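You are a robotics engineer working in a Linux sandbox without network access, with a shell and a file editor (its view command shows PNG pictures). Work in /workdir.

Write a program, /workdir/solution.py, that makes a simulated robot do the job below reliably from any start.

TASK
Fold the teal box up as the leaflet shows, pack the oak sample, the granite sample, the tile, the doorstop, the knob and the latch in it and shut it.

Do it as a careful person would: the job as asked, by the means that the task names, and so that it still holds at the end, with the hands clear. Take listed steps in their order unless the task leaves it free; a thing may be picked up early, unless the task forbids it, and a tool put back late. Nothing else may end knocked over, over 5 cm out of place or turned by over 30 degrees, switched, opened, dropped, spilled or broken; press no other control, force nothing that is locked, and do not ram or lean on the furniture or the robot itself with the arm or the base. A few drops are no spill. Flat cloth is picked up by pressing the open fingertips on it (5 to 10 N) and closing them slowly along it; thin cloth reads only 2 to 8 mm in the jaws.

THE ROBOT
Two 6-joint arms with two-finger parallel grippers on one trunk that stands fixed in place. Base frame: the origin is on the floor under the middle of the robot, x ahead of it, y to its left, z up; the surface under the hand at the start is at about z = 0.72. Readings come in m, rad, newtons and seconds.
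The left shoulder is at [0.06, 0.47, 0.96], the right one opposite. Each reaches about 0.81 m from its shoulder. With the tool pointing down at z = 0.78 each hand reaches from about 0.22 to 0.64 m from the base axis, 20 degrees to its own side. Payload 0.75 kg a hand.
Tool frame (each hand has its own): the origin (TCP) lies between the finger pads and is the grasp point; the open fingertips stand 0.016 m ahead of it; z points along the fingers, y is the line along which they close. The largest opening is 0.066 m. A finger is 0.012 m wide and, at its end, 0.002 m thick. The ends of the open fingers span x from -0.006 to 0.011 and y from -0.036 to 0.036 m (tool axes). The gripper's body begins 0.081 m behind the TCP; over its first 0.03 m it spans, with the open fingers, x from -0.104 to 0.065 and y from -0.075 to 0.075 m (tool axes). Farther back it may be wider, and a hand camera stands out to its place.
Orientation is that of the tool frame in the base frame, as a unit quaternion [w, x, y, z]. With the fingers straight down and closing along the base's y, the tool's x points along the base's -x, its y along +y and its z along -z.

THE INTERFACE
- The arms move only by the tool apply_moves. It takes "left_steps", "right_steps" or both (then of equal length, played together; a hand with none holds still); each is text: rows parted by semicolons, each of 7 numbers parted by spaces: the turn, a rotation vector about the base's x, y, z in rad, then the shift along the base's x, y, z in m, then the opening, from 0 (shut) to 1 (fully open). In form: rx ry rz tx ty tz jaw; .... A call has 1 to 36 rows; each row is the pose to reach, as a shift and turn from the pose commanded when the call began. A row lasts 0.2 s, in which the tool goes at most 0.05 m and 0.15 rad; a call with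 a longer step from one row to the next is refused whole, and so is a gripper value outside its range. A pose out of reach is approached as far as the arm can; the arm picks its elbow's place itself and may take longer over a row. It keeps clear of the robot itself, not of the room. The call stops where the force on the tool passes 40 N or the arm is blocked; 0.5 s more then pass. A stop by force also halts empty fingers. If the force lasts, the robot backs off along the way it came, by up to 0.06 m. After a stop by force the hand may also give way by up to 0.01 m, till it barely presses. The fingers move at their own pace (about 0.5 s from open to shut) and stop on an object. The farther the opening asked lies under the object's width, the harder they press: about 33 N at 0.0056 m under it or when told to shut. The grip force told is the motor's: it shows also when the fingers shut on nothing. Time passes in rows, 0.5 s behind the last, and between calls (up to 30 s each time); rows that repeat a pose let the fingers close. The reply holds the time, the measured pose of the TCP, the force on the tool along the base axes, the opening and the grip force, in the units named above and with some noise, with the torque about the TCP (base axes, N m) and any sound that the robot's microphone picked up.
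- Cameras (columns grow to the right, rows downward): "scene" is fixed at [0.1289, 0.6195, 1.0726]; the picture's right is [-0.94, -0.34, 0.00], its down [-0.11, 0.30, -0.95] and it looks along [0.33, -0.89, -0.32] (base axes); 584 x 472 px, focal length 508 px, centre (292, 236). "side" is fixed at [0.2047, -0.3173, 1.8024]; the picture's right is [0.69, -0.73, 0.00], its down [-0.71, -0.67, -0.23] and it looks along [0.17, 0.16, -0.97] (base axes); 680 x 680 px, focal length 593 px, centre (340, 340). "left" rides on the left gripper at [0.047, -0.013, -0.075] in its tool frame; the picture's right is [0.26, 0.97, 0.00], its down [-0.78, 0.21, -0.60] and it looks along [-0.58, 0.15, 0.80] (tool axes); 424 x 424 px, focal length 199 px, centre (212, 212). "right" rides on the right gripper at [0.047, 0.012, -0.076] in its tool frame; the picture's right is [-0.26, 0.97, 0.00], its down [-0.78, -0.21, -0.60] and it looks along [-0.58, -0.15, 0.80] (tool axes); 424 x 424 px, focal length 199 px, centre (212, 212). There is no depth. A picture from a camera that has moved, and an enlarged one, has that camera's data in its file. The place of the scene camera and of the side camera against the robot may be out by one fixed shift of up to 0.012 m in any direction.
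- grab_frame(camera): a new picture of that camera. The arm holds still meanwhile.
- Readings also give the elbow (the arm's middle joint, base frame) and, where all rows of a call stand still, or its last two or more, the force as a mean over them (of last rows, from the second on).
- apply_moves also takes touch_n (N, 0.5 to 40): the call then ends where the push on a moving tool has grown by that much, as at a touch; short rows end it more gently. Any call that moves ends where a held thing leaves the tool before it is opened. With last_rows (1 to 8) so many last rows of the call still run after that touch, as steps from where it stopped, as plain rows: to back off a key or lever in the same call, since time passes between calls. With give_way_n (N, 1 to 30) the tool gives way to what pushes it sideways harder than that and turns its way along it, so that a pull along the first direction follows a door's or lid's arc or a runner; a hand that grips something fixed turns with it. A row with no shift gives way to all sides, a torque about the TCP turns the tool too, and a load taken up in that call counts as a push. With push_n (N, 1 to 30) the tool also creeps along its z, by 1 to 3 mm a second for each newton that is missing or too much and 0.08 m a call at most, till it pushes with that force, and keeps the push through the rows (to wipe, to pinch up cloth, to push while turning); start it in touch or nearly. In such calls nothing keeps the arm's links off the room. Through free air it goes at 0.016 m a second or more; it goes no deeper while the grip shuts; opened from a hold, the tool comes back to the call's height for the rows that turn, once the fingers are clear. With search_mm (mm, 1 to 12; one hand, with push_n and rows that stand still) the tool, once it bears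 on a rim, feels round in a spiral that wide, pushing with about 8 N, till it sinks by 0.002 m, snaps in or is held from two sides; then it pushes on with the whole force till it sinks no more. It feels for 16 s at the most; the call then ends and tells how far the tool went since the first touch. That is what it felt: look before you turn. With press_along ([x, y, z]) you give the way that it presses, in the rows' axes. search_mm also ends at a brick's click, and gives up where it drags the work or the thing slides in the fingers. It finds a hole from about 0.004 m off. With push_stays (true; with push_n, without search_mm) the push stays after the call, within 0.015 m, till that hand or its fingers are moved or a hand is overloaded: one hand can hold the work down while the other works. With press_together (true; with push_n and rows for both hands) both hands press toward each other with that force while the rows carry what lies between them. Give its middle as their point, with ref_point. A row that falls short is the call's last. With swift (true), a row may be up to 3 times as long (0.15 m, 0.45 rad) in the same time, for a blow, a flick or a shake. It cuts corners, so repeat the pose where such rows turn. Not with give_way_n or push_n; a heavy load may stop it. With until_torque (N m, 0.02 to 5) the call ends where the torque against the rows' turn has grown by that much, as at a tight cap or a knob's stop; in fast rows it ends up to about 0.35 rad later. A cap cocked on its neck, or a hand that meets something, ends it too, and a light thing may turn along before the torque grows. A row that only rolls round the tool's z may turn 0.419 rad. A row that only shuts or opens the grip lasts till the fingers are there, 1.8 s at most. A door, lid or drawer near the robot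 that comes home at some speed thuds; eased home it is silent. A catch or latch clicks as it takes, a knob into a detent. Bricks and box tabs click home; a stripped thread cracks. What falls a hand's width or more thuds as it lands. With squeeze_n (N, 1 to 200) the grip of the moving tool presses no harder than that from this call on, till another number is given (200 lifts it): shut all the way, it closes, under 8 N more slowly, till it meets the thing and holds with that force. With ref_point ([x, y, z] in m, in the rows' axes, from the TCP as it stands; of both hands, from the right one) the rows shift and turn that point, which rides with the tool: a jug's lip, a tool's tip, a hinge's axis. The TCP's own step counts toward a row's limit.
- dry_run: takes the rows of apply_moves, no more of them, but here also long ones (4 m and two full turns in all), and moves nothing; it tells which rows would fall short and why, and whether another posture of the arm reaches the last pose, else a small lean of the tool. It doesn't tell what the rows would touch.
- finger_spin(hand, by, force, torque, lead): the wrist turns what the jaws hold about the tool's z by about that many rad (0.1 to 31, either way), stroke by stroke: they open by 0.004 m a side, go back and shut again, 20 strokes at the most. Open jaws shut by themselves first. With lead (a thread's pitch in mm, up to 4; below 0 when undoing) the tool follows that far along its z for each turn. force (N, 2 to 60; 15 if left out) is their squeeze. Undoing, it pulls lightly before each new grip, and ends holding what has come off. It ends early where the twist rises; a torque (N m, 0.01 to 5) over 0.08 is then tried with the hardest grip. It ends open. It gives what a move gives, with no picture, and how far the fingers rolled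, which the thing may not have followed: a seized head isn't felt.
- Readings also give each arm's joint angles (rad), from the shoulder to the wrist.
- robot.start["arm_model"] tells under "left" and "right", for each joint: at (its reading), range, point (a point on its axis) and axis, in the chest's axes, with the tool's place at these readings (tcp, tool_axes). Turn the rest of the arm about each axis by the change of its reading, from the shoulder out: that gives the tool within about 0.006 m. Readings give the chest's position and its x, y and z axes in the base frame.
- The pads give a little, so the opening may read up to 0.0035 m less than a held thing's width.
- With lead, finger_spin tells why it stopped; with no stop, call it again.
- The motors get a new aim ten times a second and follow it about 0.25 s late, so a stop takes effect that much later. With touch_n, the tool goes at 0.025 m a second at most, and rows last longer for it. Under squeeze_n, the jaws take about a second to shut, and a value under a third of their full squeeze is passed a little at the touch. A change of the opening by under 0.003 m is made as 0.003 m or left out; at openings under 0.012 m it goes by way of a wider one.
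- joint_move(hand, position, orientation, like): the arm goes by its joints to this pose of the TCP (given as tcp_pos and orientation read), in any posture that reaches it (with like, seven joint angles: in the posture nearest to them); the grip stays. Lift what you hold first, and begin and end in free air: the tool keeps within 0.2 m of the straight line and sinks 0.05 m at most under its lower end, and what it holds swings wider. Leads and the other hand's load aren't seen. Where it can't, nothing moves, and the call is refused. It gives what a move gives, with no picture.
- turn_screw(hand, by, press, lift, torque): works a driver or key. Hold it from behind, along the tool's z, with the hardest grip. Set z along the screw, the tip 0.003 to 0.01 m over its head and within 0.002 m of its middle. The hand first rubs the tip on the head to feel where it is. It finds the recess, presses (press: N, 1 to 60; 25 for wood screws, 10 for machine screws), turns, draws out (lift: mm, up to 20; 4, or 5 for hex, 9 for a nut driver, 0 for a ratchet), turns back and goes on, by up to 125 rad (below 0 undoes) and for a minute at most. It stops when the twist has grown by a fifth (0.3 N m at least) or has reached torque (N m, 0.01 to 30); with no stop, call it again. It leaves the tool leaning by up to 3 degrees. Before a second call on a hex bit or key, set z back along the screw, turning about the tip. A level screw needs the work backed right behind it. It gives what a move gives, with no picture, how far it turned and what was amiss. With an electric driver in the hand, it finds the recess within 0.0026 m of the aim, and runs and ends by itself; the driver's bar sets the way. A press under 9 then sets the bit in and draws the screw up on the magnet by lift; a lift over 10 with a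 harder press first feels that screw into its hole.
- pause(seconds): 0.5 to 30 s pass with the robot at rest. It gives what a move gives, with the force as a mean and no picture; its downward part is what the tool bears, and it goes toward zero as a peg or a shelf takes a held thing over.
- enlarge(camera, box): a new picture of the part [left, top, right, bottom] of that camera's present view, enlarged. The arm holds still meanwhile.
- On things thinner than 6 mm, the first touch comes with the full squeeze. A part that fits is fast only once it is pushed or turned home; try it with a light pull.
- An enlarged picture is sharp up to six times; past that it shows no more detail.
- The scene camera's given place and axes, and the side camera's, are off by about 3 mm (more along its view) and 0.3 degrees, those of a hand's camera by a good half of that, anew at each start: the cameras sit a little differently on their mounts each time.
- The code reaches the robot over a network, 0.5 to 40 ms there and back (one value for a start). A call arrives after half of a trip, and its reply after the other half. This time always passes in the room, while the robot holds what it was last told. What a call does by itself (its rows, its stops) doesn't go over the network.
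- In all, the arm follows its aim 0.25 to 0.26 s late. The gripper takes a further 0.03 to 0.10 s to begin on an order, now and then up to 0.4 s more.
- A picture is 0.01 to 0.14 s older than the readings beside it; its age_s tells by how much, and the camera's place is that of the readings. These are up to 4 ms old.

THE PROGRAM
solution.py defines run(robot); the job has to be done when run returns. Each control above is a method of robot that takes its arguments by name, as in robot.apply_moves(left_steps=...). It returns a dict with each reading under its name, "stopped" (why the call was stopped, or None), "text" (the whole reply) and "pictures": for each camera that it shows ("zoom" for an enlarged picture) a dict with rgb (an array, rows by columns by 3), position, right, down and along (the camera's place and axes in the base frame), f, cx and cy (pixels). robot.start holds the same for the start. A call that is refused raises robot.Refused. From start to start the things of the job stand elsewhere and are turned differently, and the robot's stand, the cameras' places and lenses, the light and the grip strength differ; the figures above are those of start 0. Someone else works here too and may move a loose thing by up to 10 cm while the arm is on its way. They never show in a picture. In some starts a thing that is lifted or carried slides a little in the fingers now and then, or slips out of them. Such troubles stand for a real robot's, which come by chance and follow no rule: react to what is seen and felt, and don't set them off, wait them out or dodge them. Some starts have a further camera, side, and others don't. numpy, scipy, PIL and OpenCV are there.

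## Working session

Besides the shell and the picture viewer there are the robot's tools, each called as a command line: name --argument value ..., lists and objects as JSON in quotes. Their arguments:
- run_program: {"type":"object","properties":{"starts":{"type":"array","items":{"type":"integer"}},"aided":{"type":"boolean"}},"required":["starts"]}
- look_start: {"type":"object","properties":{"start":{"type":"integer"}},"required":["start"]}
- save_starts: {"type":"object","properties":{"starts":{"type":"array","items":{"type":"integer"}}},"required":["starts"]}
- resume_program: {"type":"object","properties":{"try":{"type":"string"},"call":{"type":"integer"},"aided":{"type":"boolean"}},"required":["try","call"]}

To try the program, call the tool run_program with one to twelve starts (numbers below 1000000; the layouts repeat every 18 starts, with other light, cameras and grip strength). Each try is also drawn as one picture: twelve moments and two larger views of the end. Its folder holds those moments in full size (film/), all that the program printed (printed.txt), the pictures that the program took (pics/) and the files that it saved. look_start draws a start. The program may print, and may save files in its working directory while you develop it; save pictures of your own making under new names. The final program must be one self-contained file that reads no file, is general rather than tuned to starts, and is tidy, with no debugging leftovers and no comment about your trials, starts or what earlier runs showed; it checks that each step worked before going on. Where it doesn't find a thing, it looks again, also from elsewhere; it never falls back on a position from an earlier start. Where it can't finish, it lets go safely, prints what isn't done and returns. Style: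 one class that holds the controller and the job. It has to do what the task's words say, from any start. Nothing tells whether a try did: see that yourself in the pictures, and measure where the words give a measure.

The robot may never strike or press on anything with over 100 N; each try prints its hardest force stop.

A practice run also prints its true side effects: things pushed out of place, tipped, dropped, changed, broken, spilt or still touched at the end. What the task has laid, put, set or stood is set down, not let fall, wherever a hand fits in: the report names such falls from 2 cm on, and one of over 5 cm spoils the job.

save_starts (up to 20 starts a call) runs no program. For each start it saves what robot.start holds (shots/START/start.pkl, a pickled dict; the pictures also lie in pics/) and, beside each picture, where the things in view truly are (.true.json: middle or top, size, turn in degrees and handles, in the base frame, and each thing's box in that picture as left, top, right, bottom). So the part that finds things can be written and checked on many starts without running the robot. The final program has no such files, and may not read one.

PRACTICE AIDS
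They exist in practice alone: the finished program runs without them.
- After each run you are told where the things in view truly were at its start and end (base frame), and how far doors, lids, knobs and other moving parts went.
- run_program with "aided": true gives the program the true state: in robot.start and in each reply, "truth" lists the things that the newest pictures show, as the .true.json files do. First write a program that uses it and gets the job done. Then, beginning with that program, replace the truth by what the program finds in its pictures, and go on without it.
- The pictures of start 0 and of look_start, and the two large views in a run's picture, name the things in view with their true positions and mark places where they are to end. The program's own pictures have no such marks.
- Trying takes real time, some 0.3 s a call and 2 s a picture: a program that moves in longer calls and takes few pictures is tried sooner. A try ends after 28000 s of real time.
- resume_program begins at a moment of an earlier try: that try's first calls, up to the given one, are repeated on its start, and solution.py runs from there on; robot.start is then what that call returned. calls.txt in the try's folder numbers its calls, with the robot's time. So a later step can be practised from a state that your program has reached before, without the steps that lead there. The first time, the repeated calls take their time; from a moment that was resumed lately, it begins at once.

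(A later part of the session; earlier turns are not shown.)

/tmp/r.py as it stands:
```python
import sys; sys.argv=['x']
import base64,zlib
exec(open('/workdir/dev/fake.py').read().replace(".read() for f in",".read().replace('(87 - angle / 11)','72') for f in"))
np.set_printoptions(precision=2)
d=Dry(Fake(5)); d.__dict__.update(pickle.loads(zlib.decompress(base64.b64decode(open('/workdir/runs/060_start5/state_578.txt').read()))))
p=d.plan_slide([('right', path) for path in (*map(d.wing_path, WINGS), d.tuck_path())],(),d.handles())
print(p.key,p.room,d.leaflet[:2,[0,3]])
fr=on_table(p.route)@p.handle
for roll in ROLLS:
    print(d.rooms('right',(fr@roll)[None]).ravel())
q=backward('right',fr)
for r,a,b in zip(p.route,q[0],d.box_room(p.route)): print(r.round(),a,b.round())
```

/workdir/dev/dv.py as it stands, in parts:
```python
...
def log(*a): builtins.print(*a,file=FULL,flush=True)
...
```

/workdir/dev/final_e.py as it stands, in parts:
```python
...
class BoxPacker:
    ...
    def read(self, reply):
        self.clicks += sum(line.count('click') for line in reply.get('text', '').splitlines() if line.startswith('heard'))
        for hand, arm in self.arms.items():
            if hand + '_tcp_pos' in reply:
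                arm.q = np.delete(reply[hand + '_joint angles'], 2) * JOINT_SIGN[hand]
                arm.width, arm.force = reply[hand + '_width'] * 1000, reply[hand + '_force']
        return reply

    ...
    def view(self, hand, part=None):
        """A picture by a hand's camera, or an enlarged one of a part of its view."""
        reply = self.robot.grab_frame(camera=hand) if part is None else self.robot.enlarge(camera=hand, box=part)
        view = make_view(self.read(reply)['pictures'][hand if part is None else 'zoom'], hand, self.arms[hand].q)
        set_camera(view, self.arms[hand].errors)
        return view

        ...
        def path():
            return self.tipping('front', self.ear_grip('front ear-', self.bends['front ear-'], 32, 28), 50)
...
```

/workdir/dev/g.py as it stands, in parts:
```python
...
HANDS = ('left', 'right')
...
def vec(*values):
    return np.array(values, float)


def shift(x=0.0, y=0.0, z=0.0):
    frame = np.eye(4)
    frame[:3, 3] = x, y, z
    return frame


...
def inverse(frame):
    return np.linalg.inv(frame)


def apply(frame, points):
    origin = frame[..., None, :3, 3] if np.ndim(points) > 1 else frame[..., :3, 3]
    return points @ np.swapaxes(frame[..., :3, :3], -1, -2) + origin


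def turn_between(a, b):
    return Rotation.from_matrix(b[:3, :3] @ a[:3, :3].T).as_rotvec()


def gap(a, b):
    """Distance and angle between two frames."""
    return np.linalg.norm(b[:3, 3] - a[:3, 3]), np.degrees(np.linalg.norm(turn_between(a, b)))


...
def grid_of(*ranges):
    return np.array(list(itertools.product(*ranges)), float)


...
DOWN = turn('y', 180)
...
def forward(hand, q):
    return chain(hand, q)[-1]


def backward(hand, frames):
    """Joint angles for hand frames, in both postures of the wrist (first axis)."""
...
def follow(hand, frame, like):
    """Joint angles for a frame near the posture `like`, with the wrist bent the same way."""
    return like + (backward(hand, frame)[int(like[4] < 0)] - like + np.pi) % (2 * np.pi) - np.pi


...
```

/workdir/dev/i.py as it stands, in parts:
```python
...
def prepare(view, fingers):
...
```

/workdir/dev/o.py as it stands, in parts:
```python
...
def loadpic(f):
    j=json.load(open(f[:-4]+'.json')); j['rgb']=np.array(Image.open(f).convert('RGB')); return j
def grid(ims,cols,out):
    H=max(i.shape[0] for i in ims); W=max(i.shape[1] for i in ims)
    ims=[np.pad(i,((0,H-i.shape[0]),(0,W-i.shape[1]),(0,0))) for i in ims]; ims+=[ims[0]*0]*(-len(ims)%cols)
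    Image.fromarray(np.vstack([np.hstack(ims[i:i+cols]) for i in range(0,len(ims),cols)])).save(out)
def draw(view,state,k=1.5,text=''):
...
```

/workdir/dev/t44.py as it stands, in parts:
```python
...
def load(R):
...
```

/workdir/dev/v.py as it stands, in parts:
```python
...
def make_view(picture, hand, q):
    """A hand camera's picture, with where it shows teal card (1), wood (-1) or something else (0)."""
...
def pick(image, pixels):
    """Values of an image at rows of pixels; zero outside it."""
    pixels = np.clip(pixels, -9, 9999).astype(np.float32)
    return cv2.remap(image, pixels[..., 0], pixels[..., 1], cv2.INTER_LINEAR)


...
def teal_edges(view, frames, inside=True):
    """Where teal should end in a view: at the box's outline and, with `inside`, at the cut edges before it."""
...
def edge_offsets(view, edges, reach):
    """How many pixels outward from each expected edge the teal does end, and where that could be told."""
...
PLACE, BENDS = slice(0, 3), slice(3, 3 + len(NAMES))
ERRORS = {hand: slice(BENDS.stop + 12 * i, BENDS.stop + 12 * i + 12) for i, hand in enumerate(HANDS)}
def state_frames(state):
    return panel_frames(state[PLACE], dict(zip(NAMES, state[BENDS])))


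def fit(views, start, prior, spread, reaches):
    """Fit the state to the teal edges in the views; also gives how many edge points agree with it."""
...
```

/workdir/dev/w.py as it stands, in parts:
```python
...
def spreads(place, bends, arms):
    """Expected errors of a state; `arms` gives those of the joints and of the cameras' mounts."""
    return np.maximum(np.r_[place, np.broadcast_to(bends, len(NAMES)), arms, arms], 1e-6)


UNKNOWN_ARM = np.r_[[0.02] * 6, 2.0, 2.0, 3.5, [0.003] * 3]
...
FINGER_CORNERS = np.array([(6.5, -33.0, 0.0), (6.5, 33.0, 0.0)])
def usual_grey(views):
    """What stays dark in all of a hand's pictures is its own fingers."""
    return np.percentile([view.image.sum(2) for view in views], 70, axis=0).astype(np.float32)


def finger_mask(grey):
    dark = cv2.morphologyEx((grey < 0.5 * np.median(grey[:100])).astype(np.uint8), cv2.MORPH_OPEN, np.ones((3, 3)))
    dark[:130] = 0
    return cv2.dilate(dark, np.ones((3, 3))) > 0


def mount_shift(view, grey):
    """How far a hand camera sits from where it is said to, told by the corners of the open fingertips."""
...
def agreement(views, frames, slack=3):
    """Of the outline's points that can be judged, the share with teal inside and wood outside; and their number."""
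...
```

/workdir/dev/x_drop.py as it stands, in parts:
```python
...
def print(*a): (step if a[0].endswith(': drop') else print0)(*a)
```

```bash
cd /workdir/dev && cat > t53.py <<'EOF'
exec(open('/workdir/dev/o.py').read())
R='/workdir/runs/112_start173'
L=pickle.load(open(R+'/log.pkl','rb')); rec=[r for r in L['rec'] if 'n' in r]
pics=sorted((f for f in glob.glob(R+'/pics/*.png') if '/000_' not in f),key=lambda f:int(os.path.basename(f).split('_')[0]))
ref=[make_view(loadpic(f),r['hand'],r['q']) for r,f in zip(rec,pics) if r['by'] in('find_blank','calibrate')]
F=sorted((f for f in glob.glob('/workdir/runs/111_start173/pics/*.png') if '/000_' not in f))
bad=[]
for v,f in zip(ref,F):
    w=make_view(loadpic(f),v.hand,v.q); q=follow(v.hand,w.camera@inverse(v.mount),v.q); bad.append(make_view(loadpic(f),v.hand,q))
np.set_printoptions(precision=3)
if __name__=='__main__':
  ims=[]
  for V in (ref,bad):
    state=rec[1]['state'].copy(); prior=np.r_[state[PLACE],np.zeros(len(state)-3)]
    spread,views=spreads((50,50,20),0,UNKNOWN_ARM),[]
    for hand in('right','left'):
        more=[v for v in V[1:] if v.hand==hand]; grey=usual_grey(more); more=[prepare(v,finger_mask(grey)) for v in more]; mount,misfit=mount_shift(more[0],grey)
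        print(hand,mount,misfit)
        if misfit<0.7 and np.abs(mount).max()<12: prior[ERRORS[hand]][6:9],spread[ERRORS[hand]][6:9]=mount,0.6
        views+=more
        state,off=fit(views,state,prior,spread,(40,30,20,12,8,5,3,2,2))
        print(state[PLACE],state[ERRORS[hand]],agreement(more,state_frames(state)),[ '%.2f/%d'%agreement([v],state_frames(state)) for v in more])
    ims=[draw(v,state,1) for v in more]
  grid(ims,4,'/tmp/a.png')
EOF
python3 t53.py
```

```text
right [ 0.353 -0.593 -0.612] 0.12932488714751408
[ 360.577 -250.294  -28.706] [-0.     0.001 -0.001 -0.009  0.024 -0.044 -0.    -0.446 -1.384  0.003 -0.001 -0.001] (np.float64(0.9907084785133565), 860) ['0.99/208', '1.00/159', '1.00/93', '0.96/141', '1.00/162', '1.00/97']
left [ 5.362  6.874 -9.2  ] 2.043633378741943
[ 360.979 -250.736  -28.829] [-0.018 -0.009  0.012  0.026 -0.033 -0.072  0.605 -0.663  1.424 -0.002  0.003 -0.   ] (np.float64(0.9589209074187615), 1630) ['0.98/261', '0.98/164', '1.00/83', '0.93/239', '0.97/307', '0.98/202', '1.00/79', '0.90/295']
right [ 0.471 -0.568 -0.986] 0.0897139015002944
[ 359.513 -250.733  -28.745] [-0.     0.002 -0.    -0.008  0.026 -0.046 -0.029 -0.188 -1.385  0.003 -0.001 -0.001] (np.float64(0.9871645274212368), 856) ['0.98/200', '1.00/162', '1.00/93', '0.96/142', '0.99/163', '1.00/96']
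left [ 5.214  6.092 -8.857] 1.2644031817429169
[ 360.607 -252.171  -29.068] [-0.018 -0.015  0.017  0.028 -0.036 -0.07   0.23  -3.274  4.914 -0.003  0.002 -0.001] (np.float64(0.832398753894081), 1604) ['0.99/264', '0.98/163', '0.58/63', '0.16/232', '0.96/308', '0.99/204', '1.00/79', '0.92/291']
```

View /tmp/a.png

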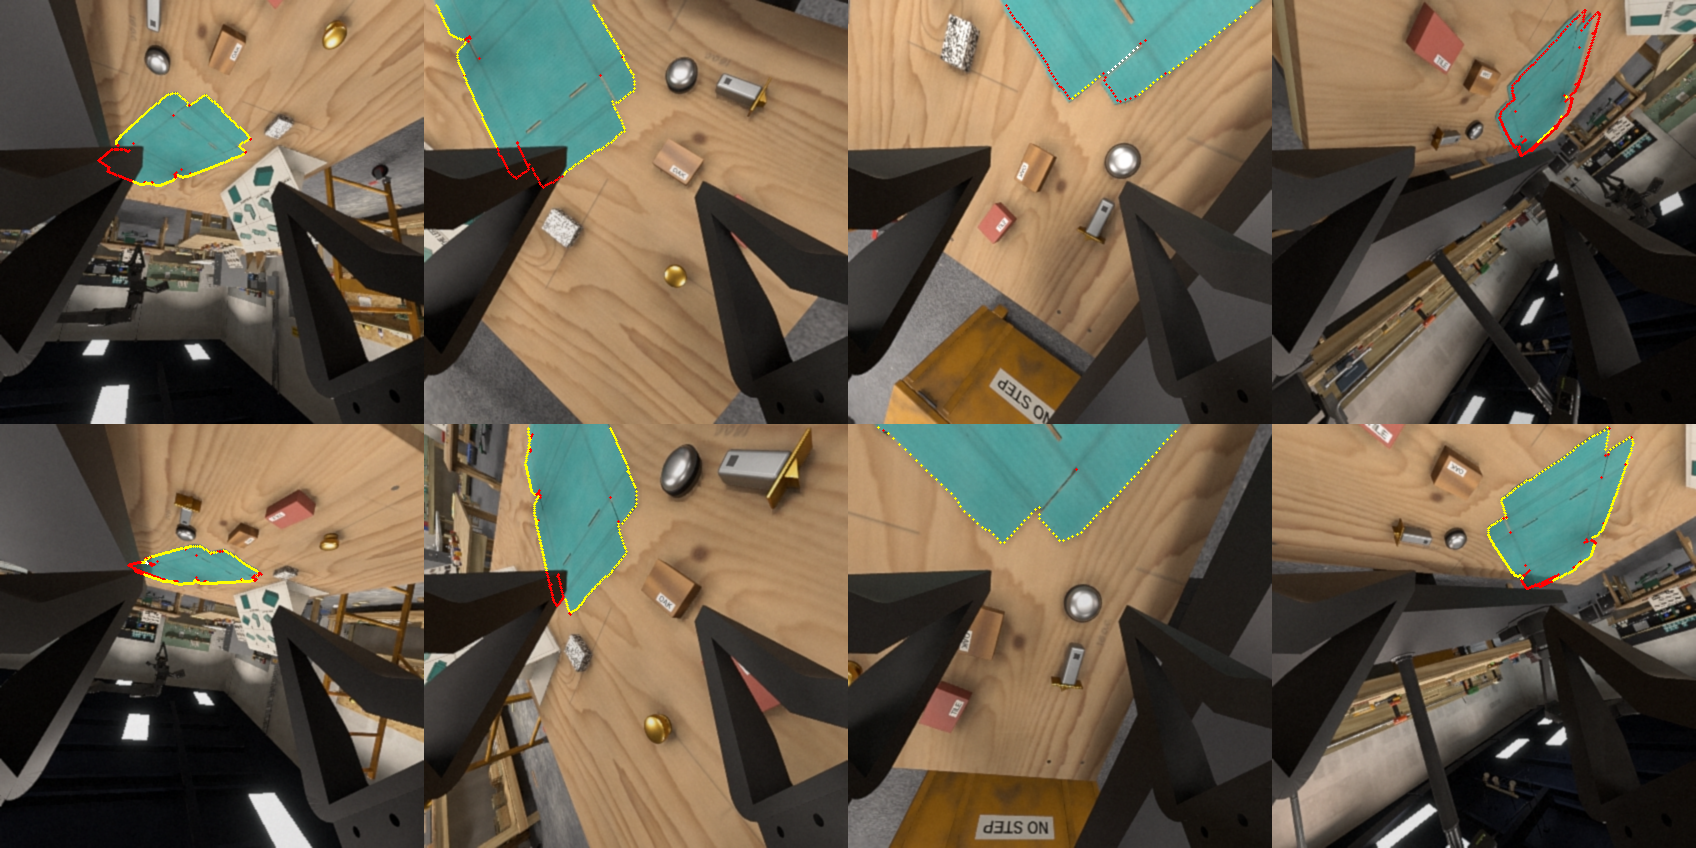

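```bash
cd /workdir/dev && for f in 026 029 031 035 037 040 042 046; do for r in 111 112; do echo -n "$r $f "; cat ../runs/${r}_start173/pics/${f}_left.json; echo; done; done; sed -n 24,50p ../runs/111_start173/calls.txt | paste - <(sed -n 24,50p ../runs/112_start173/calls.txt); cat > t54.py <<'EOF'
from t53 import *
for a,b in zip(ref,bad): print(a.hand,a.q,b.q-a.q)
a,b=ref[10],bad[10]
grid([a.image.astype('u1'),b.image.astype('u1'),np.abs(a.image-b.image).astype('u1')],3,'/tmp/a.png')
EOF
python3 t54.py
```

```text
111 026 {"position": [0.319, 0.3105, 1.0921], "right": [0.9613, 0.2621, -0.084], "down": [0.1525, -0.2529, 0.9554], "along": [0.2291, -0.9313, -0.283], "f": 198.9, "cx": 212.0, "cy": 212.0, "age_s": 0.121}
112 026 {"position": [0.3193, 0.3104, 1.0923], "right": [0.9624, 0.2587, -0.0834], "down": [0.1511, -0.254, 0.9553], "along": [0.2259, -0.9319, -0.2836], "f": 198.9, "cx": 212.0, "cy": 212.0, "age_s": 0.108}
111 029 {"position": [0.442, 0.1361, 1.0332], "right": [-0.4655, 0.8325, -0.3004], "down": [0.8758, 0.4822, -0.0209], "along": [0.1275, -0.2728, -0.9536], "f": 198.9, "cx": 212.0, "cy": 212.0, "age_s": 0.116}
112 029 {"position": [0.4416, 0.1361, 1.0333], "right": [-0.4663, 0.8311, -0.3029], "down": [0.8747, 0.4845, -0.017], "along": [0.1326, -0.2729, -0.9528], "f": 198.9, "cx": 212.0, "cy": 212.0, "age_s": 0.102}
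111 031 {"position": [0.2723, 0.0157, 1.0153], "right": [-0.8751, -0.3736, -0.3078], "down": [-0.4402, 0.8786, 0.1852], "along": [0.2013, 0.2976, -0.9332], "f": 198.9, "cx": 212.0, "cy": 212.0, "age_s": 0.11}
112 031 {"position": [0.2726, 0.0153, 1.0157], "right": [-0.8746, -0.3755, -0.3068], "down": [-0.4423, 0.877, 0.1876], "along": [0.1987, 0.2998, -0.9331], "f": 198.9, "cx": 212.0, "cy": 212.0, "age_s": 0.12}
111 035 {"position": [0.507, 0.4105, 0.9514], "right": [0.4529, -0.577, 0.6796], "down": [-0.6077, 0.3581, 0.7089], "along": [-0.6525, -0.734, -0.1884], "f": 198.9, "cx": 212.0, "cy": 212.0, "age_s": 0.127}
112 035 {"position": [0.5075, 0.411, 0.9524], "right": [0.4506, -0.574, 0.6838], "down": [-0.6127, 0.3582, 0.7044], "along": [-0.6493, -0.7364, -0.1903], "f": 198.9, "cx": 212.0, "cy": 212.0, "age_s": 0.113}
111 037 {"position": [0.2638, 0.4779, 0.9325], "right": [0.9528, 0.2811, -0.1146], "down": [0.1039, 0.0526, 0.9932], "along": [0.2853, -0.9583, 0.0209], "f": 198.9, "cx": 212.0, "cy": 212.0, "age_s": 0.111}
112 037 {"position": [0.2623, 0.4772, 0.9328], "right": [0.952, 0.2855, -0.1108], "down": [0.1002, 0.0516, 0.9937], "along": [0.2893, -0.957, 0.0204], "f": 198.9, "cx": 212.0, "cy": 212.0, "age_s": 0.121}
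111 040 {"position": [0.3667, 0.2161, 0.9199], "right": [-0.3865, 0.5722, -0.7233], "down": [0.795, 0.6042, 0.0531], "along": [0.4675, -0.5546, -0.6885], "f": 198.9, "cx": 212.0, "cy": 212.0, "age_s": 0.119}
112 040 {"position": [0.3656, 0.2159, 0.9201], "right": [-0.3781, 0.5757, -0.725], "down": [0.7977, 0.6, 0.0604], "along": [0.4697, -0.5555, -0.6861], "f": 198.9, "cx": 212.0, "cy": 212.0, "age_s": 0.116}
111 042 {"position": [0.3501, -0.0145, 0.9668], "right": [-0.9645, -0.2158, 0.1525], "down": [-0.1527, 0.9259, 0.3456], "along": [-0.2158, 0.31, -0.9259], "f": 198.9, "cx": 212.0, "cy": 212.0, "age_s": 0.124}
112 042 {"position": [0.349, -0.0143, 0.9666], "right": [-0.9657, -0.2157, 0.1446], "down": [-0.1545, 0.9247, 0.348], "along": [-0.2088, 0.3137, -0.9262], "f": 198.9, "cx": 212.0, "cy": 212.0, "age_s": 0.111}
111 046 {"position": [0.5417, 0.2693, 1.0046], "right": [0.5394, -0.7473, 0.3882], "down": [-0.3616, 0.2107, 0.9082], "along": [-0.7605, -0.6303, -0.1565], "f": 198.9, "cx": 212.0, "cy": 212.0, "age_s": 0.13}
112 046 {"position": [0.5417, 0.2686, 1.0042], "right": [0.538, -0.7471, 0.3904], "down": [-0.3651, 0.2109, 0.9067], "along": [-0.7598, -0.6304, -0.1593], "f": 198.9, "cx": 212.0, "cy": 212.0, "age_s": 0.117}
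24 48.2 s apply_moves	24 48.4 s apply_moves
25 48.2 s grab_frame	25 48.4 s grab_frame
26 55.9 s apply_moves	26 56.1 s apply_moves
27 56.8 s apply_moves	27 57.0 s apply_moves
28 56.9 s grab_frame	28 57.1 s grab_frame
29 60.6 s apply_moves	29 60.8 s apply_moves
30 60.6 s grab_frame	30 60.8 s grab_frame
31 64.5 s apply_moves	31 64.6 s apply_moves
32 64.5 s grab_frame	32 64.6 s grab_frame
33 68.9 s apply_moves	33 68.9 s apply_moves
34 68.9 s grab_frame	34 68.9 s grab_frame
35 76.7 s apply_moves	35 76.7 s apply_moves
36 78.0 s apply_moves	36 78.0 s apply_moves
37 78.0 s grab_frame	37 78.0 s grab_frame
38 83.5 s apply_moves	38 83.4 s apply_moves
	39 86.9 s apply_moves
	40 86.9 s grab_frame
	41 88.2 s apply_moves
	42 88.2 s grab_frame
	43 89.5 s apply_moves
	44 89.5 s grab_frame
right [ 0.726 -0.101  1.649 -0.11   1.468  0.728] [ 0.001 -0.003  0.001 -0.001 -0.003  0.003]
right [0.627 0.089 1.459 0.173 1.66  2.194] [-0.002 -0.004  0.006  0.002 -0.005  0.001]
right [0.6   0.967 0.459 0.471 1.957 0.777] [ 0.    -0.006  0.013  0.002 -0.005  0.003]
right [ 1.279  0.459  1.433 -0.531  1.192 -0.117] [-0.002 -0.001  0.     0.004 -0.001 -0.006]
right [ 0.515  0.468  1.408 -0.325  1.597 -2.608] [-0.     0.003 -0.007 -0.     0.011 -0.001]
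right [ 0.361 -0.705  2.752  0.017  0.449  2.007] [-0.002  0.003 -0.006  0.006  0.007 -0.017]
right [ 0.494  0.358  1.974  1.042  0.689 -0.316] [-0.003  0.003 -0.005 -0.006  0.011  0.009]
left [-0.442 -0.223  1.943 -0.593  1.103  1.286] [ 0.    -0.001  0.002 -0.    -0.002 -0.003]
left [-0.504  0.717  1.011 -0.702  1.569 -0.59 ] [ 0.     0.004 -0.006 -0.001  0.007 -0.002]
left [-1.196  0.262  1.761 -2.684 -0.719  0.016] [ 0.    -0.001  0.004  0.003  0.006 -0.001]
left [ 0.079  0.412  1.74   2.218 -1.436  0.298] [-0.002  0.002 -0.001  0.004 -0.002 -0.004]
left [ 0.393 -0.175  2.574  2.126 -1.239 -0.654] [-0.     0.009 -0.007  0.003 -0.004 -0.   ]
left [-0.386  0.478  1.929  1.866 -0.958 -2.686] [ 0.002  0.004 -0.003 -0.002 -0.003 -0.006]
left [-0.951  0.576  1.358 -0.281  1.016 -2.377] [ 0.003  0.003 -0.005 -0.009  0.004  0.005]
left [-0.264  0.593  1.168 -0.794  1.655  2.721] [ 0.001  0.001 -0.003 -0.001  0.005 -0.003]
```

View /tmp/a.png

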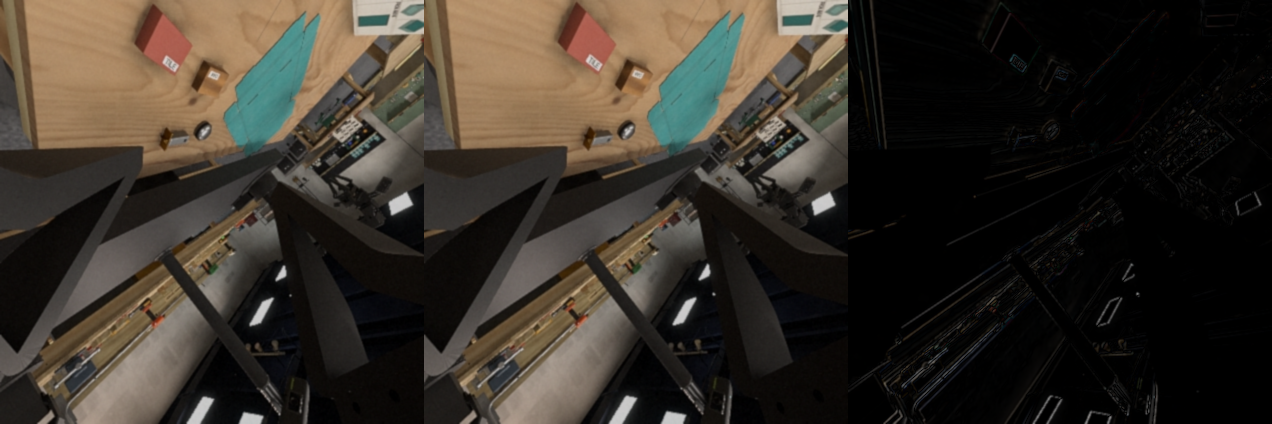

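```bash
cd /workdir/dev && cat > t54.py <<'EOF'
from t53 import *
for V in (ref,bad):
    state=rec[1]['state'].copy(); prior=np.r_[state[PLACE],np.zeros(len(state)-3)]
    spread,views=spreads((50,50,20),0,UNKNOWN_ARM),[]
    for hand in('right','left'):
        more=[v for v in V[1:] if v.hand==hand]; grey=usual_grey(more); more=[prepare(v,finger_mask(grey)) for v in more]; mount,misfit=mount_shift(more[0],grey)
        if misfit<0.7 and np.abs(mount).max()<12: prior[ERRORS[hand]][6:9],spread[ERRORS[hand]][6:9]=mount,0.6
        views+=more
        for reach in (40,30,20,12,8,5,3,2,2)+(12,8,5,3,2,2)*(hand=='left'):
            state,off=fit(views,state,prior,spread,(reach,))
            if hand=='left':
                o=[]
                for v in more:
                    e=teal_edges(v,state_frames(state),False); a,t=edge_offsets(v,e,12); o.append('%.1f/%d'%(np.median(np.abs(a[t])),t.sum()))
                print(reach,state[ERRORS[hand]][:9],*o)
    print()
for v in ref[7:]: print(v.mount[:3,3],turn_between(ref[7].mount,v.mount))
for v in bad[7:]: print(v.mount[:3,3],turn_between(ref[7].mount,v.mount))
grid([cv2.cvtColor((grey/3).astype('u1'),cv2.COLOR_GRAY2RGB),cv2.cvtColor((255*finger_mask(grey)).astype('u1'),cv2.COLOR_GRAY2RGB)],2,'/tmp/a.png')
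EOF
python3 t54.py
```

```text
40 [-0.011  0.007 -0.001  0.019 -0.028 -0.037  0.46  -0.384  1.49 ] 0.8/275 0.6/166 0.8/81 1.0/290 0.8/328 2.2/204 0.9/78 1.7/304
30 [-0.016 -0.004  0.009  0.025 -0.034 -0.056  0.579 -0.459  2.139] 0.4/275 0.3/165 1.2/82 1.4/296 0.4/331 0.9/210 0.7/79 1.1/296
20 [-0.017 -0.009  0.013  0.025 -0.034 -0.064  0.424 -0.706  2.057] 0.3/276 0.2/164 1.1/82 1.4/299 0.4/330 0.7/209 0.8/79 1.0/293
12 [-0.018 -0.011  0.015  0.026 -0.034 -0.069  0.318 -0.862  1.835] 0.3/275 0.3/163 0.9/82 1.4/301 0.4/331 0.6/210 0.7/79 1.0/290
8 [-0.018 -0.012  0.015  0.026 -0.034 -0.071  0.27  -0.894  1.588] 0.3/273 0.3/164 0.8/84 1.4/303 0.4/331 0.5/211 0.6/79 1.0/289
5 [-0.018 -0.012  0.015  0.026 -0.034 -0.072  0.252 -0.927  1.47 ] 0.2/273 0.2/164 0.7/84 1.4/301 0.4/331 0.6/211 0.6/80 1.0/289
3 [-0.018 -0.011  0.014  0.026 -0.034 -0.073  0.318 -0.925  1.545] 0.2/273 0.2/163 0.6/84 1.5/301 0.4/331 0.6/210 0.5/80 0.9/291
2 [-0.018 -0.01   0.013  0.026 -0.033 -0.072  0.521 -0.834  1.564] 0.2/273 0.1/163 0.4/84 1.6/301 0.4/331 0.8/211 0.4/79 0.8/291
2 [-0.018 -0.009  0.012  0.026 -0.033 -0.072  0.605 -0.663  1.424] 0.2/274 0.1/163 0.3/84 1.7/302 0.4/331 0.8/211 0.4/79 0.8/291
12 [-0.018 -0.011  0.015  0.026 -0.034 -0.069  0.313 -0.828  1.789] 0.3/275 0.3/163 0.8/83 1.4/303 0.4/331 0.6/210 0.7/79 1.0/289
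8 [-0.018 -0.012  0.015  0.026 -0.034 -0.071  0.272 -0.892  1.568] 0.3/273 0.3/164 0.8/84 1.4/302 0.4/331 0.5/211 0.6/79 1.0/289
5 [-0.018 -0.012  0.015  0.026 -0.034 -0.072  0.25  -0.927  1.476] 0.2/273 0.2/164 0.7/84 1.4/301 0.4/331 0.6/211 0.6/80 1.0/289
3 [-0.018 -0.011  0.014  0.026 -0.034 -0.073  0.318 -0.914  1.532] 0.2/273 0.2/163 0.6/84 1.5/302 0.4/331 0.6/210 0.5/80 0.9/291
2 [-0.018 -0.01   0.013  0.026 -0.033 -0.072  0.52  -0.813  1.535] 0.2/273 0.1/164 0.4/84 1.6/301 0.4/331 0.8/211 0.4/79 0.8/291
2 [-0.018 -0.009  0.012  0.026 -0.033 -0.072  0.604 -0.662  1.422] 0.2/274 0.1/163 0.3/84 1.7/303 0.4/331 0.8/211 0.5/79 0.8/291

40 [-0.011  0.006  0.002  0.018 -0.028 -0.039  0.601 -0.499  1.14 ] 0.8/274 0.6/168 0.6/82 1.3/292 1.0/324 2.3/203 1.0/78 2.4/298
30 [-0.016 -0.005  0.012  0.023 -0.033 -0.058  0.655 -0.511  1.693] 0.4/274 0.2/167 1.1/82 2.3/302 0.4/330 0.8/210 0.6/79 1.7/292
20 [-0.018 -0.009  0.015  0.024 -0.034 -0.065  0.284 -0.653  1.724] 0.4/275 0.4/165 1.1/82 2.3/304 0.4/329 0.7/211 0.7/80 1.6/291
12 [-0.019 -0.011  0.016  0.024 -0.034 -0.07  -0.117 -0.469  1.327] 0.3/275 0.4/166 1.0/83 2.3/303 0.4/329 0.7/208 0.6/80 1.6/288
8 [-0.019 -0.011  0.015  0.024 -0.034 -0.072 -0.307 -0.217  1.044] 0.2/274 0.4/166 0.8/84 2.4/303 0.5/328 0.6/210 0.6/80 1.5/288
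5 [-0.02  -0.01   0.014  0.025 -0.034 -0.074 -0.339 -0.162  1.059] 0.2/275 0.3/164 0.7/84 2.8/303 0.5/329 0.5/210 0.5/80 1.2/289
3 [-0.02  -0.012  0.014  0.027 -0.035 -0.073 -0.045 -1.253  2.326] 0.2/275 0.1/164 1.3/82 3.5/300 0.5/327 0.4/212 0.4/80 0.7/291
2 [-0.019 -0.015  0.016  0.028 -0.036 -0.071  0.209 -2.846  4.292] 0.2/275 0.1/163 2.1/80 3.8/300 0.6/327 0.3/215 0.2/80 0.3/293
2 [-0.018 -0.015  0.017  0.028 -0.036 -0.07   0.23  -3.274  4.914] 0.1/276 0.1/162 2.3/78 3.7/298 0.6/327 0.2/214 0.2/79 0.3/293
12 [-0.019 -0.01   0.016  0.024 -0.034 -0.07  -0.114 -0.546  1.461] 0.3/275 0.4/166 1.1/82 2.4/303 0.4/328 0.6/209 0.6/80 1.5/287
8 [-0.019 -0.011  0.016  0.024 -0.034 -0.073 -0.3   -0.187  1.022] 0.2/274 0.4/166 0.8/84 2.4/303 0.5/328 0.6/210 0.6/80 1.4/288
5 [-0.02  -0.01   0.014  0.025 -0.034 -0.074 -0.343 -0.15   1.038] 0.2/275 0.3/164 0.7/84 2.8/303 0.5/329 0.5/210 0.5/80 1.2/289
3 [-0.02  -0.012  0.014  0.027 -0.035 -0.073 -0.055 -1.237  2.303] 0.2/275 0.1/164 1.3/82 3.5/300 0.5/327 0.4/212 0.4/80 0.7/291
2 [-0.019 -0.015  0.016  0.028 -0.036 -0.071  0.208 -2.848  4.287] 0.2/275 0.1/163 2.1/80 3.8/300 0.6/327 0.3/215 0.2/80 0.3/293
2 [-0.018 -0.015  0.017  0.028 -0.036 -0.07   0.23  -3.277  4.918] 0.2/276 0.1/162 2.3/78 3.7/298 0.6/327 0.2/214 0.2/79 0.3/293

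[ 45.825 -12.601 -90.425] [-0. -0.  0.]
[ 44.514 -11.72  -89.577] [ 0.     0.003 -0.001]
[ 44.543 -12.625 -90.17 ] [ 0.     0.002 -0.003]
[ 44.863 -13.204 -89.993] [ 0.002 -0.     0.   ]
[ 46.003 -12.679 -90.422] [ 0.001  0.002 -0.003]
[ 44.972 -11.432 -90.356] [ 0.001  0.    -0.002]
[ 44.402 -11.92  -89.352] [-0.     0.001  0.001]
[ 45.58  -12.984 -90.453] [-0.001  0.002 -0.   ]
[ 45.83  -12.592 -90.434] [-0.  0.  0.]
[ 44.514 -11.722 -89.587] [ 0.     0.003 -0.001]
[ 44.549 -12.627 -90.173] [ 0.     0.002 -0.003]
[ 44.869 -13.202 -89.995] [ 0.002 -0.001  0.001]
[ 46.006 -12.679 -90.434] [ 0.001  0.002 -0.003]
[ 44.978 -11.429 -90.361] [ 0.001  0.    -0.002]
[ 44.398 -11.924 -89.346] [-0.     0.001  0.   ]
[ 45.583 -12.988 -90.451] [-0.001  0.002 -0.   ]
```

View /tmp/a.png

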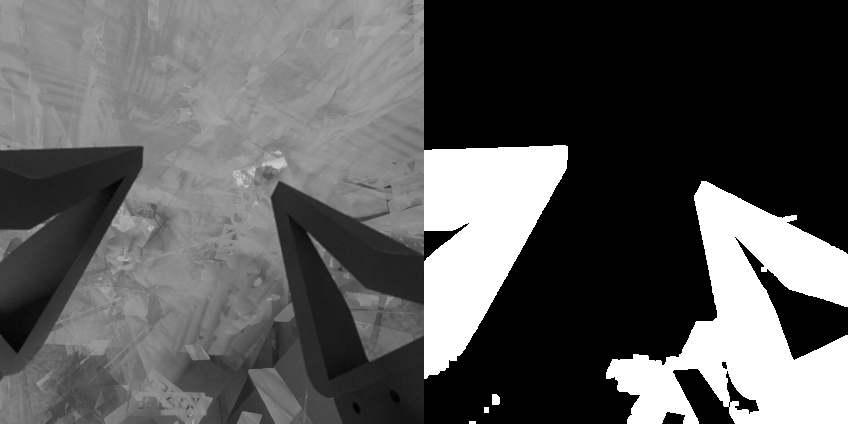

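```bash
cd /workdir/dev && cat s.py r.py
```

```text
    # ------------------------------------------------------------ shutting
    def bend_flap(self, path, back):
        """Bend a flap of the lid far over, hold it there, and let it come back along a second path."""
        self.make_room([('right', path())])
        frames = self.take_hold(path, 34)
        self.grip('right', 1.5, 9)
        self.move('right', frames[2:], twist=7)
        self.wait(25)
        self.move('right', back, twist=7)
        self.jaws('right', 26)
        self.move('right', back[-1] @ shift(z=-45))

    @staticmethod
    def wing_grip(wing, back, angle, lid=-2.0):
        """The hand comes along a wing's hinge from the lid's end; toward the end it turns, to keep off the lid."""
        hinge = crease(wing, {'back': back, 'lid': lid})
        way = -np.sign(PANELS[wing].hinge[1, 1])
        return facing(hinge, angle, 33, way * 57) @ turn('y', -way * (87 - angle / 11))

    def wing_path(self, wing):
        rest = self.bends[wing]
        first = self.wing_grip(wing, self.bends['back'], rest, self.bends['lid'])
        first[:3, :3] = self.wing_grip(wing, 28, rest)[:3, :3]
        return [first @ shift(z=-50), first] + [self.wing_grip(wing, 35, angle) for angle in sweep(rest, 168)]

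    def bend_wing(self, wing):
        back = [self.wing_grip(wing, 35, angle) for angle in sweep(150, 95)] + [self.wing_grip(wing, 22, 95)]
        self.make_room([('right', path) for path in (*map(self.wing_path, WINGS), self.tuck_path())])
        self.bend_flap(lambda: self.wing_path(wing), back)

    def tuck_path(self):
        rest = max(self.bends['tuck'], 15)
        first, hinge = facing(crease('tuck', self.bends), rest, 20), crease('tuck', {'back': 24})
        return [first @ shift(z=-50), first] + [facing(hinge, angle, 20) for angle in sweep(rest, 126)]

    def bend_tuck(self):
        self.bend_flap(self.tuck_path, [facing(crease('tuck', {'back': 24}), angle, 20) for angle in sweep(120, 75)])

    @staticmethod
    def on_lid(back, lid, out, angle, off, width=0.0):
        """The hand points from `angle`, with a fingertip `off` the lid's outer face and `out` from its hinge."""
        tip = crease('lid', {'back': back}) @ turn('y', -lid) @ shift(out, 0, -CARD / 2 - off)
        return facing(shift(0, tip[1, 3], tip[2, 3]) @ turn('z', -90), angle, 0, off=-width / 2)

    def fork_path(self, lid):
        return [self.on_lid(90, max(lid + more, least), out, max(lid + more, least) + lean, off, FORK)
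                for more, least, out, lean, off in FORKING]

    def tuck_in(self, path):
        """One finger draws the tuck flap in behind the front wall, while the other presses the lid shut."""
        for part in (path[:1], path[1:-2], path[-2], path[-1]):
            self.move('right', part, step=10, twist=4)
            if (self.hand('right') - self.aim('right'))[2, 3] > 12:
                raise Slip('a flap of the lid has caught on a wall')
        self.move('right', path[-1], push=6)
        self.move('right', shift(y=5) @ path[-1], step=2)
        self.wait(15)
        self.move('right', shift(z=80) @ path[-1], push=0)

    def spread_side(self, side):
        """Lean a side wall outward, to make way for a wing."""
        rooms = {key: self.room('right', self.box @ [handle @ shift(z=-50), handle])
                 for key, handle in self.handles().items() if key[0] == side}
        if rooms and max(rooms.values()) > 0:
            with self.holding_side(max(rooms, key=rooms.get), ()):
                self.wait(1)

    def swing_lid(self):
        """Push the back wall up and the lid over, so that its wings slide down inside the side walls, and shut it."""
        swing, fork = [self.on_lid(*key, 2) for key in SWINGING], self.fork_path(66)[1:]
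        for side in SIDES if self.attempt else ():
            self.spread_side(side)
        self.make_room([('right', swing + fork)])
        self.look_for_things()
        if self.things:
            raise Slip('the lid would not clear the ' + ' and the '.join(self.things))
        self.watch()
        self.approach('right', swing + fork, 0)
        before = self.place_from('left')
        if np.linalg.norm((before - self.place)[:2]) > 14:
            raise Slip('the box is not where it was')
        self.move('right', swing[1:-2], step=15, twist=5)
        self.bends.update(back=90, lid=50)
        pushed = np.linalg.norm((self.place_from('left') - before)[:2])
        if pushed + gap(self.hand('right'), self.aim('right'))[0] > 16:
            self.move('right', swing[-4:-7:-1], step=15, twist=5)
            self.bends.update(back=35, lid=15)
            raise Slip('a wing has caught on a side wall')
        self.move('right', swing[-2:], step=15, twist=5)
        self.arms['right'].jaw = FORK
        self.move('right', self.on_lid(90, 66, 182, 66, 1, FORK), step=10)
        self.tuck_in(fork)

    def press_lid(self):
        """Shut a lid that stands ajar."""
        self.approach('right', self.fork_path(min(self.bends['lid'], 70)), FORK)
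        self.glance('right')
        self.tuck_in(self.fork_path(min(self.bends['lid'], 70))[1:])

    # ------------------------------------------------------------ the job
    def next_step(self):
        """What is to be done next, with what, and the bends that it should leave; none once the box is shut."""
        bends = self.bends
        if bends['back'] > 70 and bends['lid'] > 52:
            shut = bends['back'] + bends['lid'] > 177 and bends['tuck'] > 40
            return None if shut else (self.press_lid, (), SHUT)
        flat = [ear for ear in EARS if bends[PANELS[ear].parent] < 70]
        if flat:
            ear = max(flat, key=lambda name: bends[name] + bends[PANELS[name].parent])
            side = PANELS[ear].parent
            if bends[side] > RAISED:
                return self.stand_side, (side,), {side: 82, ear: bends[ear]}
            if bends[ear] > TIPPED:
                return self.raise_side, (ear,), {side: 24, ear: bends[ear]}
            ear = self.handiest_ear(flat)
            return self.tip_ear, (ear,), {ear: 23}
        if bends['front'] < 75:
            return self.front_step()
        if not self.locked:
            return self.lock_front, (), LOCKED
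        if bends['back'] + 0.8 * bends['lid'] < 7:
            return self.start_back, (), {'back': 15, 'lid': -2}
        if not self.squared and self.tries['lock front', (), len(self.packed)] < 3:
            return self.lock_front, (), LOCKED
        if self.things:
            return self.pack, (), None
        for wing in WINGS:
            if bends[wing] < 85 - 2 * self.tries['bend wing', (wing,), len(KINDS)] and bends['tuck'] < 40:
                return self.bend_wing, (wing,), {wing: 85, 'back': 21, 'lid': -3, 'tuck': min(bends['tuck'], 74) - 5}
        if bends['tuck'] < 55:
            return self.bend_tuck, (), {'tuck': 74, 'back': 21, 'lid': -3}
        return self.swing_lid, (), SHUT

    def front_step(self):
        bends = self.bends
        if bends['rim'] + bends['inner'] > 35 and bends['front'] > 20:
            return self.roll_in, (), LOCKED
        if bends['front'] > 33:
            return self.curl_rim, (), {'front': 43, 'rim': 52}
        if bends['front'] > RAISED:
            return self.raise_front, (), {'front': 44, 'rim': 2, 'front ear+': 88, 'front ear-': 88}
        for mark in '-+':
            ears = tuple(ear for ear in EARS if ear[-1] == mark and bends[ear] < 75)
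            if ears:
                return self.turn_ears, ears, {'side' + mark: 82, **dict.fromkeys(ears, 89)}
        return self.start_front, (), {'front': 25, 'front ear-': 88, 'side-': 82}

    def perform(self, action, arguments, bends):
        """Do one step and look at what came of it."""
        try:
            action(*arguments)
            if bends or not self.things:
                self.survey(bends)
            return
        except (Slip, self.robot.Refused) as trouble:
            print('%s did not work: %s' % (action.__name__.replace('_', ' '), trouble))
        for _ in range(3):
            with contextlib.suppress(Slip, self.robot.Refused):
                self.let_go()
                self.survey(bends)
                if self.handling or action == self.pack:
                    self.look_for_things()
                    self.handling = False
                return
        raise Stuck('the hands do not get to where they can see the box')

    def work(self):
        try:
            self.get_ready()
            while step := self.next_step():
                task = step[0].__name__.replace('_', ' '), step[1], len(self.packed)
                self.attempt = self.tries[task]
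                self.tries[task] += 1
                if self.attempt >= MOST_TRIES:
                    raise Stuck('%s keeps failing' % task[0])
                self.perform(*step)
            print('The box is folded, packed and shut.')
        except (Stuck, Slip, self.robot.Refused) as trouble:
            left = [name for name in KINDS if name not in self.packed]
            print('Not done (%s): the box is %s; not packed: %s.' % (
                trouble, 'not shut' if self.locked else 'neither folded up nor shut', ', '.join(left) or 'nothing'))
            self.let_go()
        for hand in HANDS:
            with contextlib.suppress(Slip, self.robot.Refused):
                self.park(hand)


def run(robot):
    BoxPacker(robot).work()
```

```bash
cd /workdir/dev && cat > t55.py <<'EOF'
from t44 import *
seen=set()
for R in sorted(glob.glob('/workdir/runs/*'))[::-1]:
    if not os.path.exists(R+'/log.pkl') or R.split('start')[1] in seen or int(os.path.basename(R)[:3])<40: continue
    try: V,r=load(R)
    except Exception as e: continue
    if not V: continue
    seen.add(R.split('start')[1]); V=[v for v in V if v.by=='calibrate']
    state=r['state'].copy(); prior=np.r_[state[PLACE],np.zeros(len(state)-3)]; spread=spreads((50,50,20),0,UNKNOWN_ARM); out=[]
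    for hand in HANDS:
        more=[v for v in V if v.hand==hand]
        for pc in (90,70):
            mount,misfit=mount_shift(more[0],np.percentile([v.image.sum(2) for v in more],pc,axis=0).astype('f4')); out.append('%s %.1f'%(mount,misfit))
        if misfit<0.7 and np.abs(mount).max()<12: prior[ERRORS[hand]][6:9],spread[ERRORS[hand]][6:9]=mount,0.6
    a=fit(V,state,prior,spread,(8,5,5))[0]; A=['%.2f'%agreement([v for v in V if v.hand==h],state_frames(a))[0] for h in HANDS]
    b=fit(V,a,prior,spread,(3,2,2))[0]; B=['%.2f'%agreement([v for v in V if v.hand==h],state_frames(b))[0] for h in HANDS]
    d=[]
    for h in HANDS:
        q=backward(h,shift(400,100 if h=='left' else -200,760)@DOWN)[0]; d.append(gap(forward(h,q+a[ERRORS[h]][:6]),forward(h,q+b[ERRORS[h]][:6]))[0])
    print(R[14:].replace('start',''),*out,*A,*B,np.array(d),flush=True)
    if len(seen)>=34: break
EOF
timeout 550 python3 t55.py
```

```text
112_173 [ 3.2  4.8 -3.4] 1.8 [ 5.4  6.9 -9.2] 2.0 [ 0.5 -0.5 -0.8] 0.0 [ 0.4 -0.6 -0.6] 0.1 0.97 0.99 0.96 0.99 [0.8 0.4]
108_162 [-0.5 -1.9  0.1] 0.4 [-0.5 -2.   0.3] 0.4 [ 0.3  2.  -2.2] 0.0 [ 0.3  2.  -2.2] 0.1 0.92 0.99 0.91 0.98 [1.5 0.5]
108_158 [ 1.2  0.9 -2.1] 0.2 [ 1.5  1.  -2.7] 0.3 [-0.4 -1.8  0.4] 0.1 [-0.4 -1.8  0.4] 0.1 0.98 0.99 0.98 0.99 [0.1 0.1]
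108_156 [0.3 0.5 1.4] 0.3 [0.4 0.6 1.2] 0.3 [-1.9 -1.3 -3. ] 0.5 [-1.9 -1.2 -3.1] 0.4 0.98 0.99 0.96 0.99 [3.  1.7]
108_155 [  1.6   5.2 -11.1] 3.2 [  3.6   6.4 -17.1] 2.4 [-0.6  0.8 -4.7] 0.1 [-0.6  0.7 -4.7] 0.0 0.96 0.99 0.97 0.99 [0.2 0.2]
108_154 [ 0.7  1.6 -0.4] 0.2 [ 0.6  1.7 -0.5] 0.1 [-1.  -0.7  2.1] 0.2 [-1.  -0.7  2.1] 0.2 0.96 0.99 0.96 0.99 [0.3 0.1]
108_153 [-0.1  1.3 -3.2] 0.4 [-0.2  1.2 -4. ] 0.4 [ 3.6 -0.5 -4.3] 0.3 [ 3.7 -0.5 -4.5] 0.2 0.97 0.99 0.97 0.99 [0.1 0.2]
```

```bash
cd /workdir/dev && cat > t56.py <<'EOF'
from t44 import *
ims=[]
for R in ('112_start173','108_start155','108_start154'):
    V,r=load('/workdir/runs/'+R); more=[v for v in V if v.by=='calibrate' and v.hand=='left']
    grey=usual_grey(more); view=more[0]
    corners = apply(inverse(view.mount), FINGER_CORNERS); window = grid_of(np.arange(-18, 18, 0.25), np.arange(-18, 18, 0.25))
    for corner, inward in zip(corners, (1, -1)):
        pixels = view.centre + view.f * corner[:2] / corner[2] + window
        levels = pick(grey, pixels[None])[0]
        dark = levels < np.percentile(levels, [3, 70]).mean()
        found = pixels[dark][(pixels[dark] @ vec(inward * 0.7 - 0.25 * np.sign(view.mount[1, 3]), -1)).argmax()]
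        for a in (levels/3,dark*255):
            im=cv2.cvtColor(a.reshape(144,144).T.astype('u1').copy(),cv2.COLOR_GRAY2RGB); cv2.circle(im,((found-pixels[0])*4).astype(int),2,(255,0,0),-1); ims.append(im)
grid(ims,4,'/tmp/a.png')
EOF
python3 t56.py; ls ../runs | tail -50 | tr '\n' ' '; du -sh ../runs; df -h /workdir | tail -1
```

```text
099_start146 099_start147 099_start148 099_start149 099_start150 100_start145 101_start145 102_start151 102_start152 102_start153 102_start154 102_start155 102_start156 102_start157 102_start158 102_start159 102_start160 103_start161 103_start162 103_start163 103_start164 103_start165 103_start166 103_start167 103_start168 103_start169 103_start170 104_start162 105_start147 106_start150 107_start150 108_start153 108_start154 108_start155 108_start156 108_start158 108_start162 109_start155 110_start155 111_start171 111_start172 111_start173 111_start174 111_start175 111_start176 111_start177 111_start178 111_start179 111_start180 112_start173 2.3G	../runs
/dev/vda        252G  4.0G   78G   5% /
```

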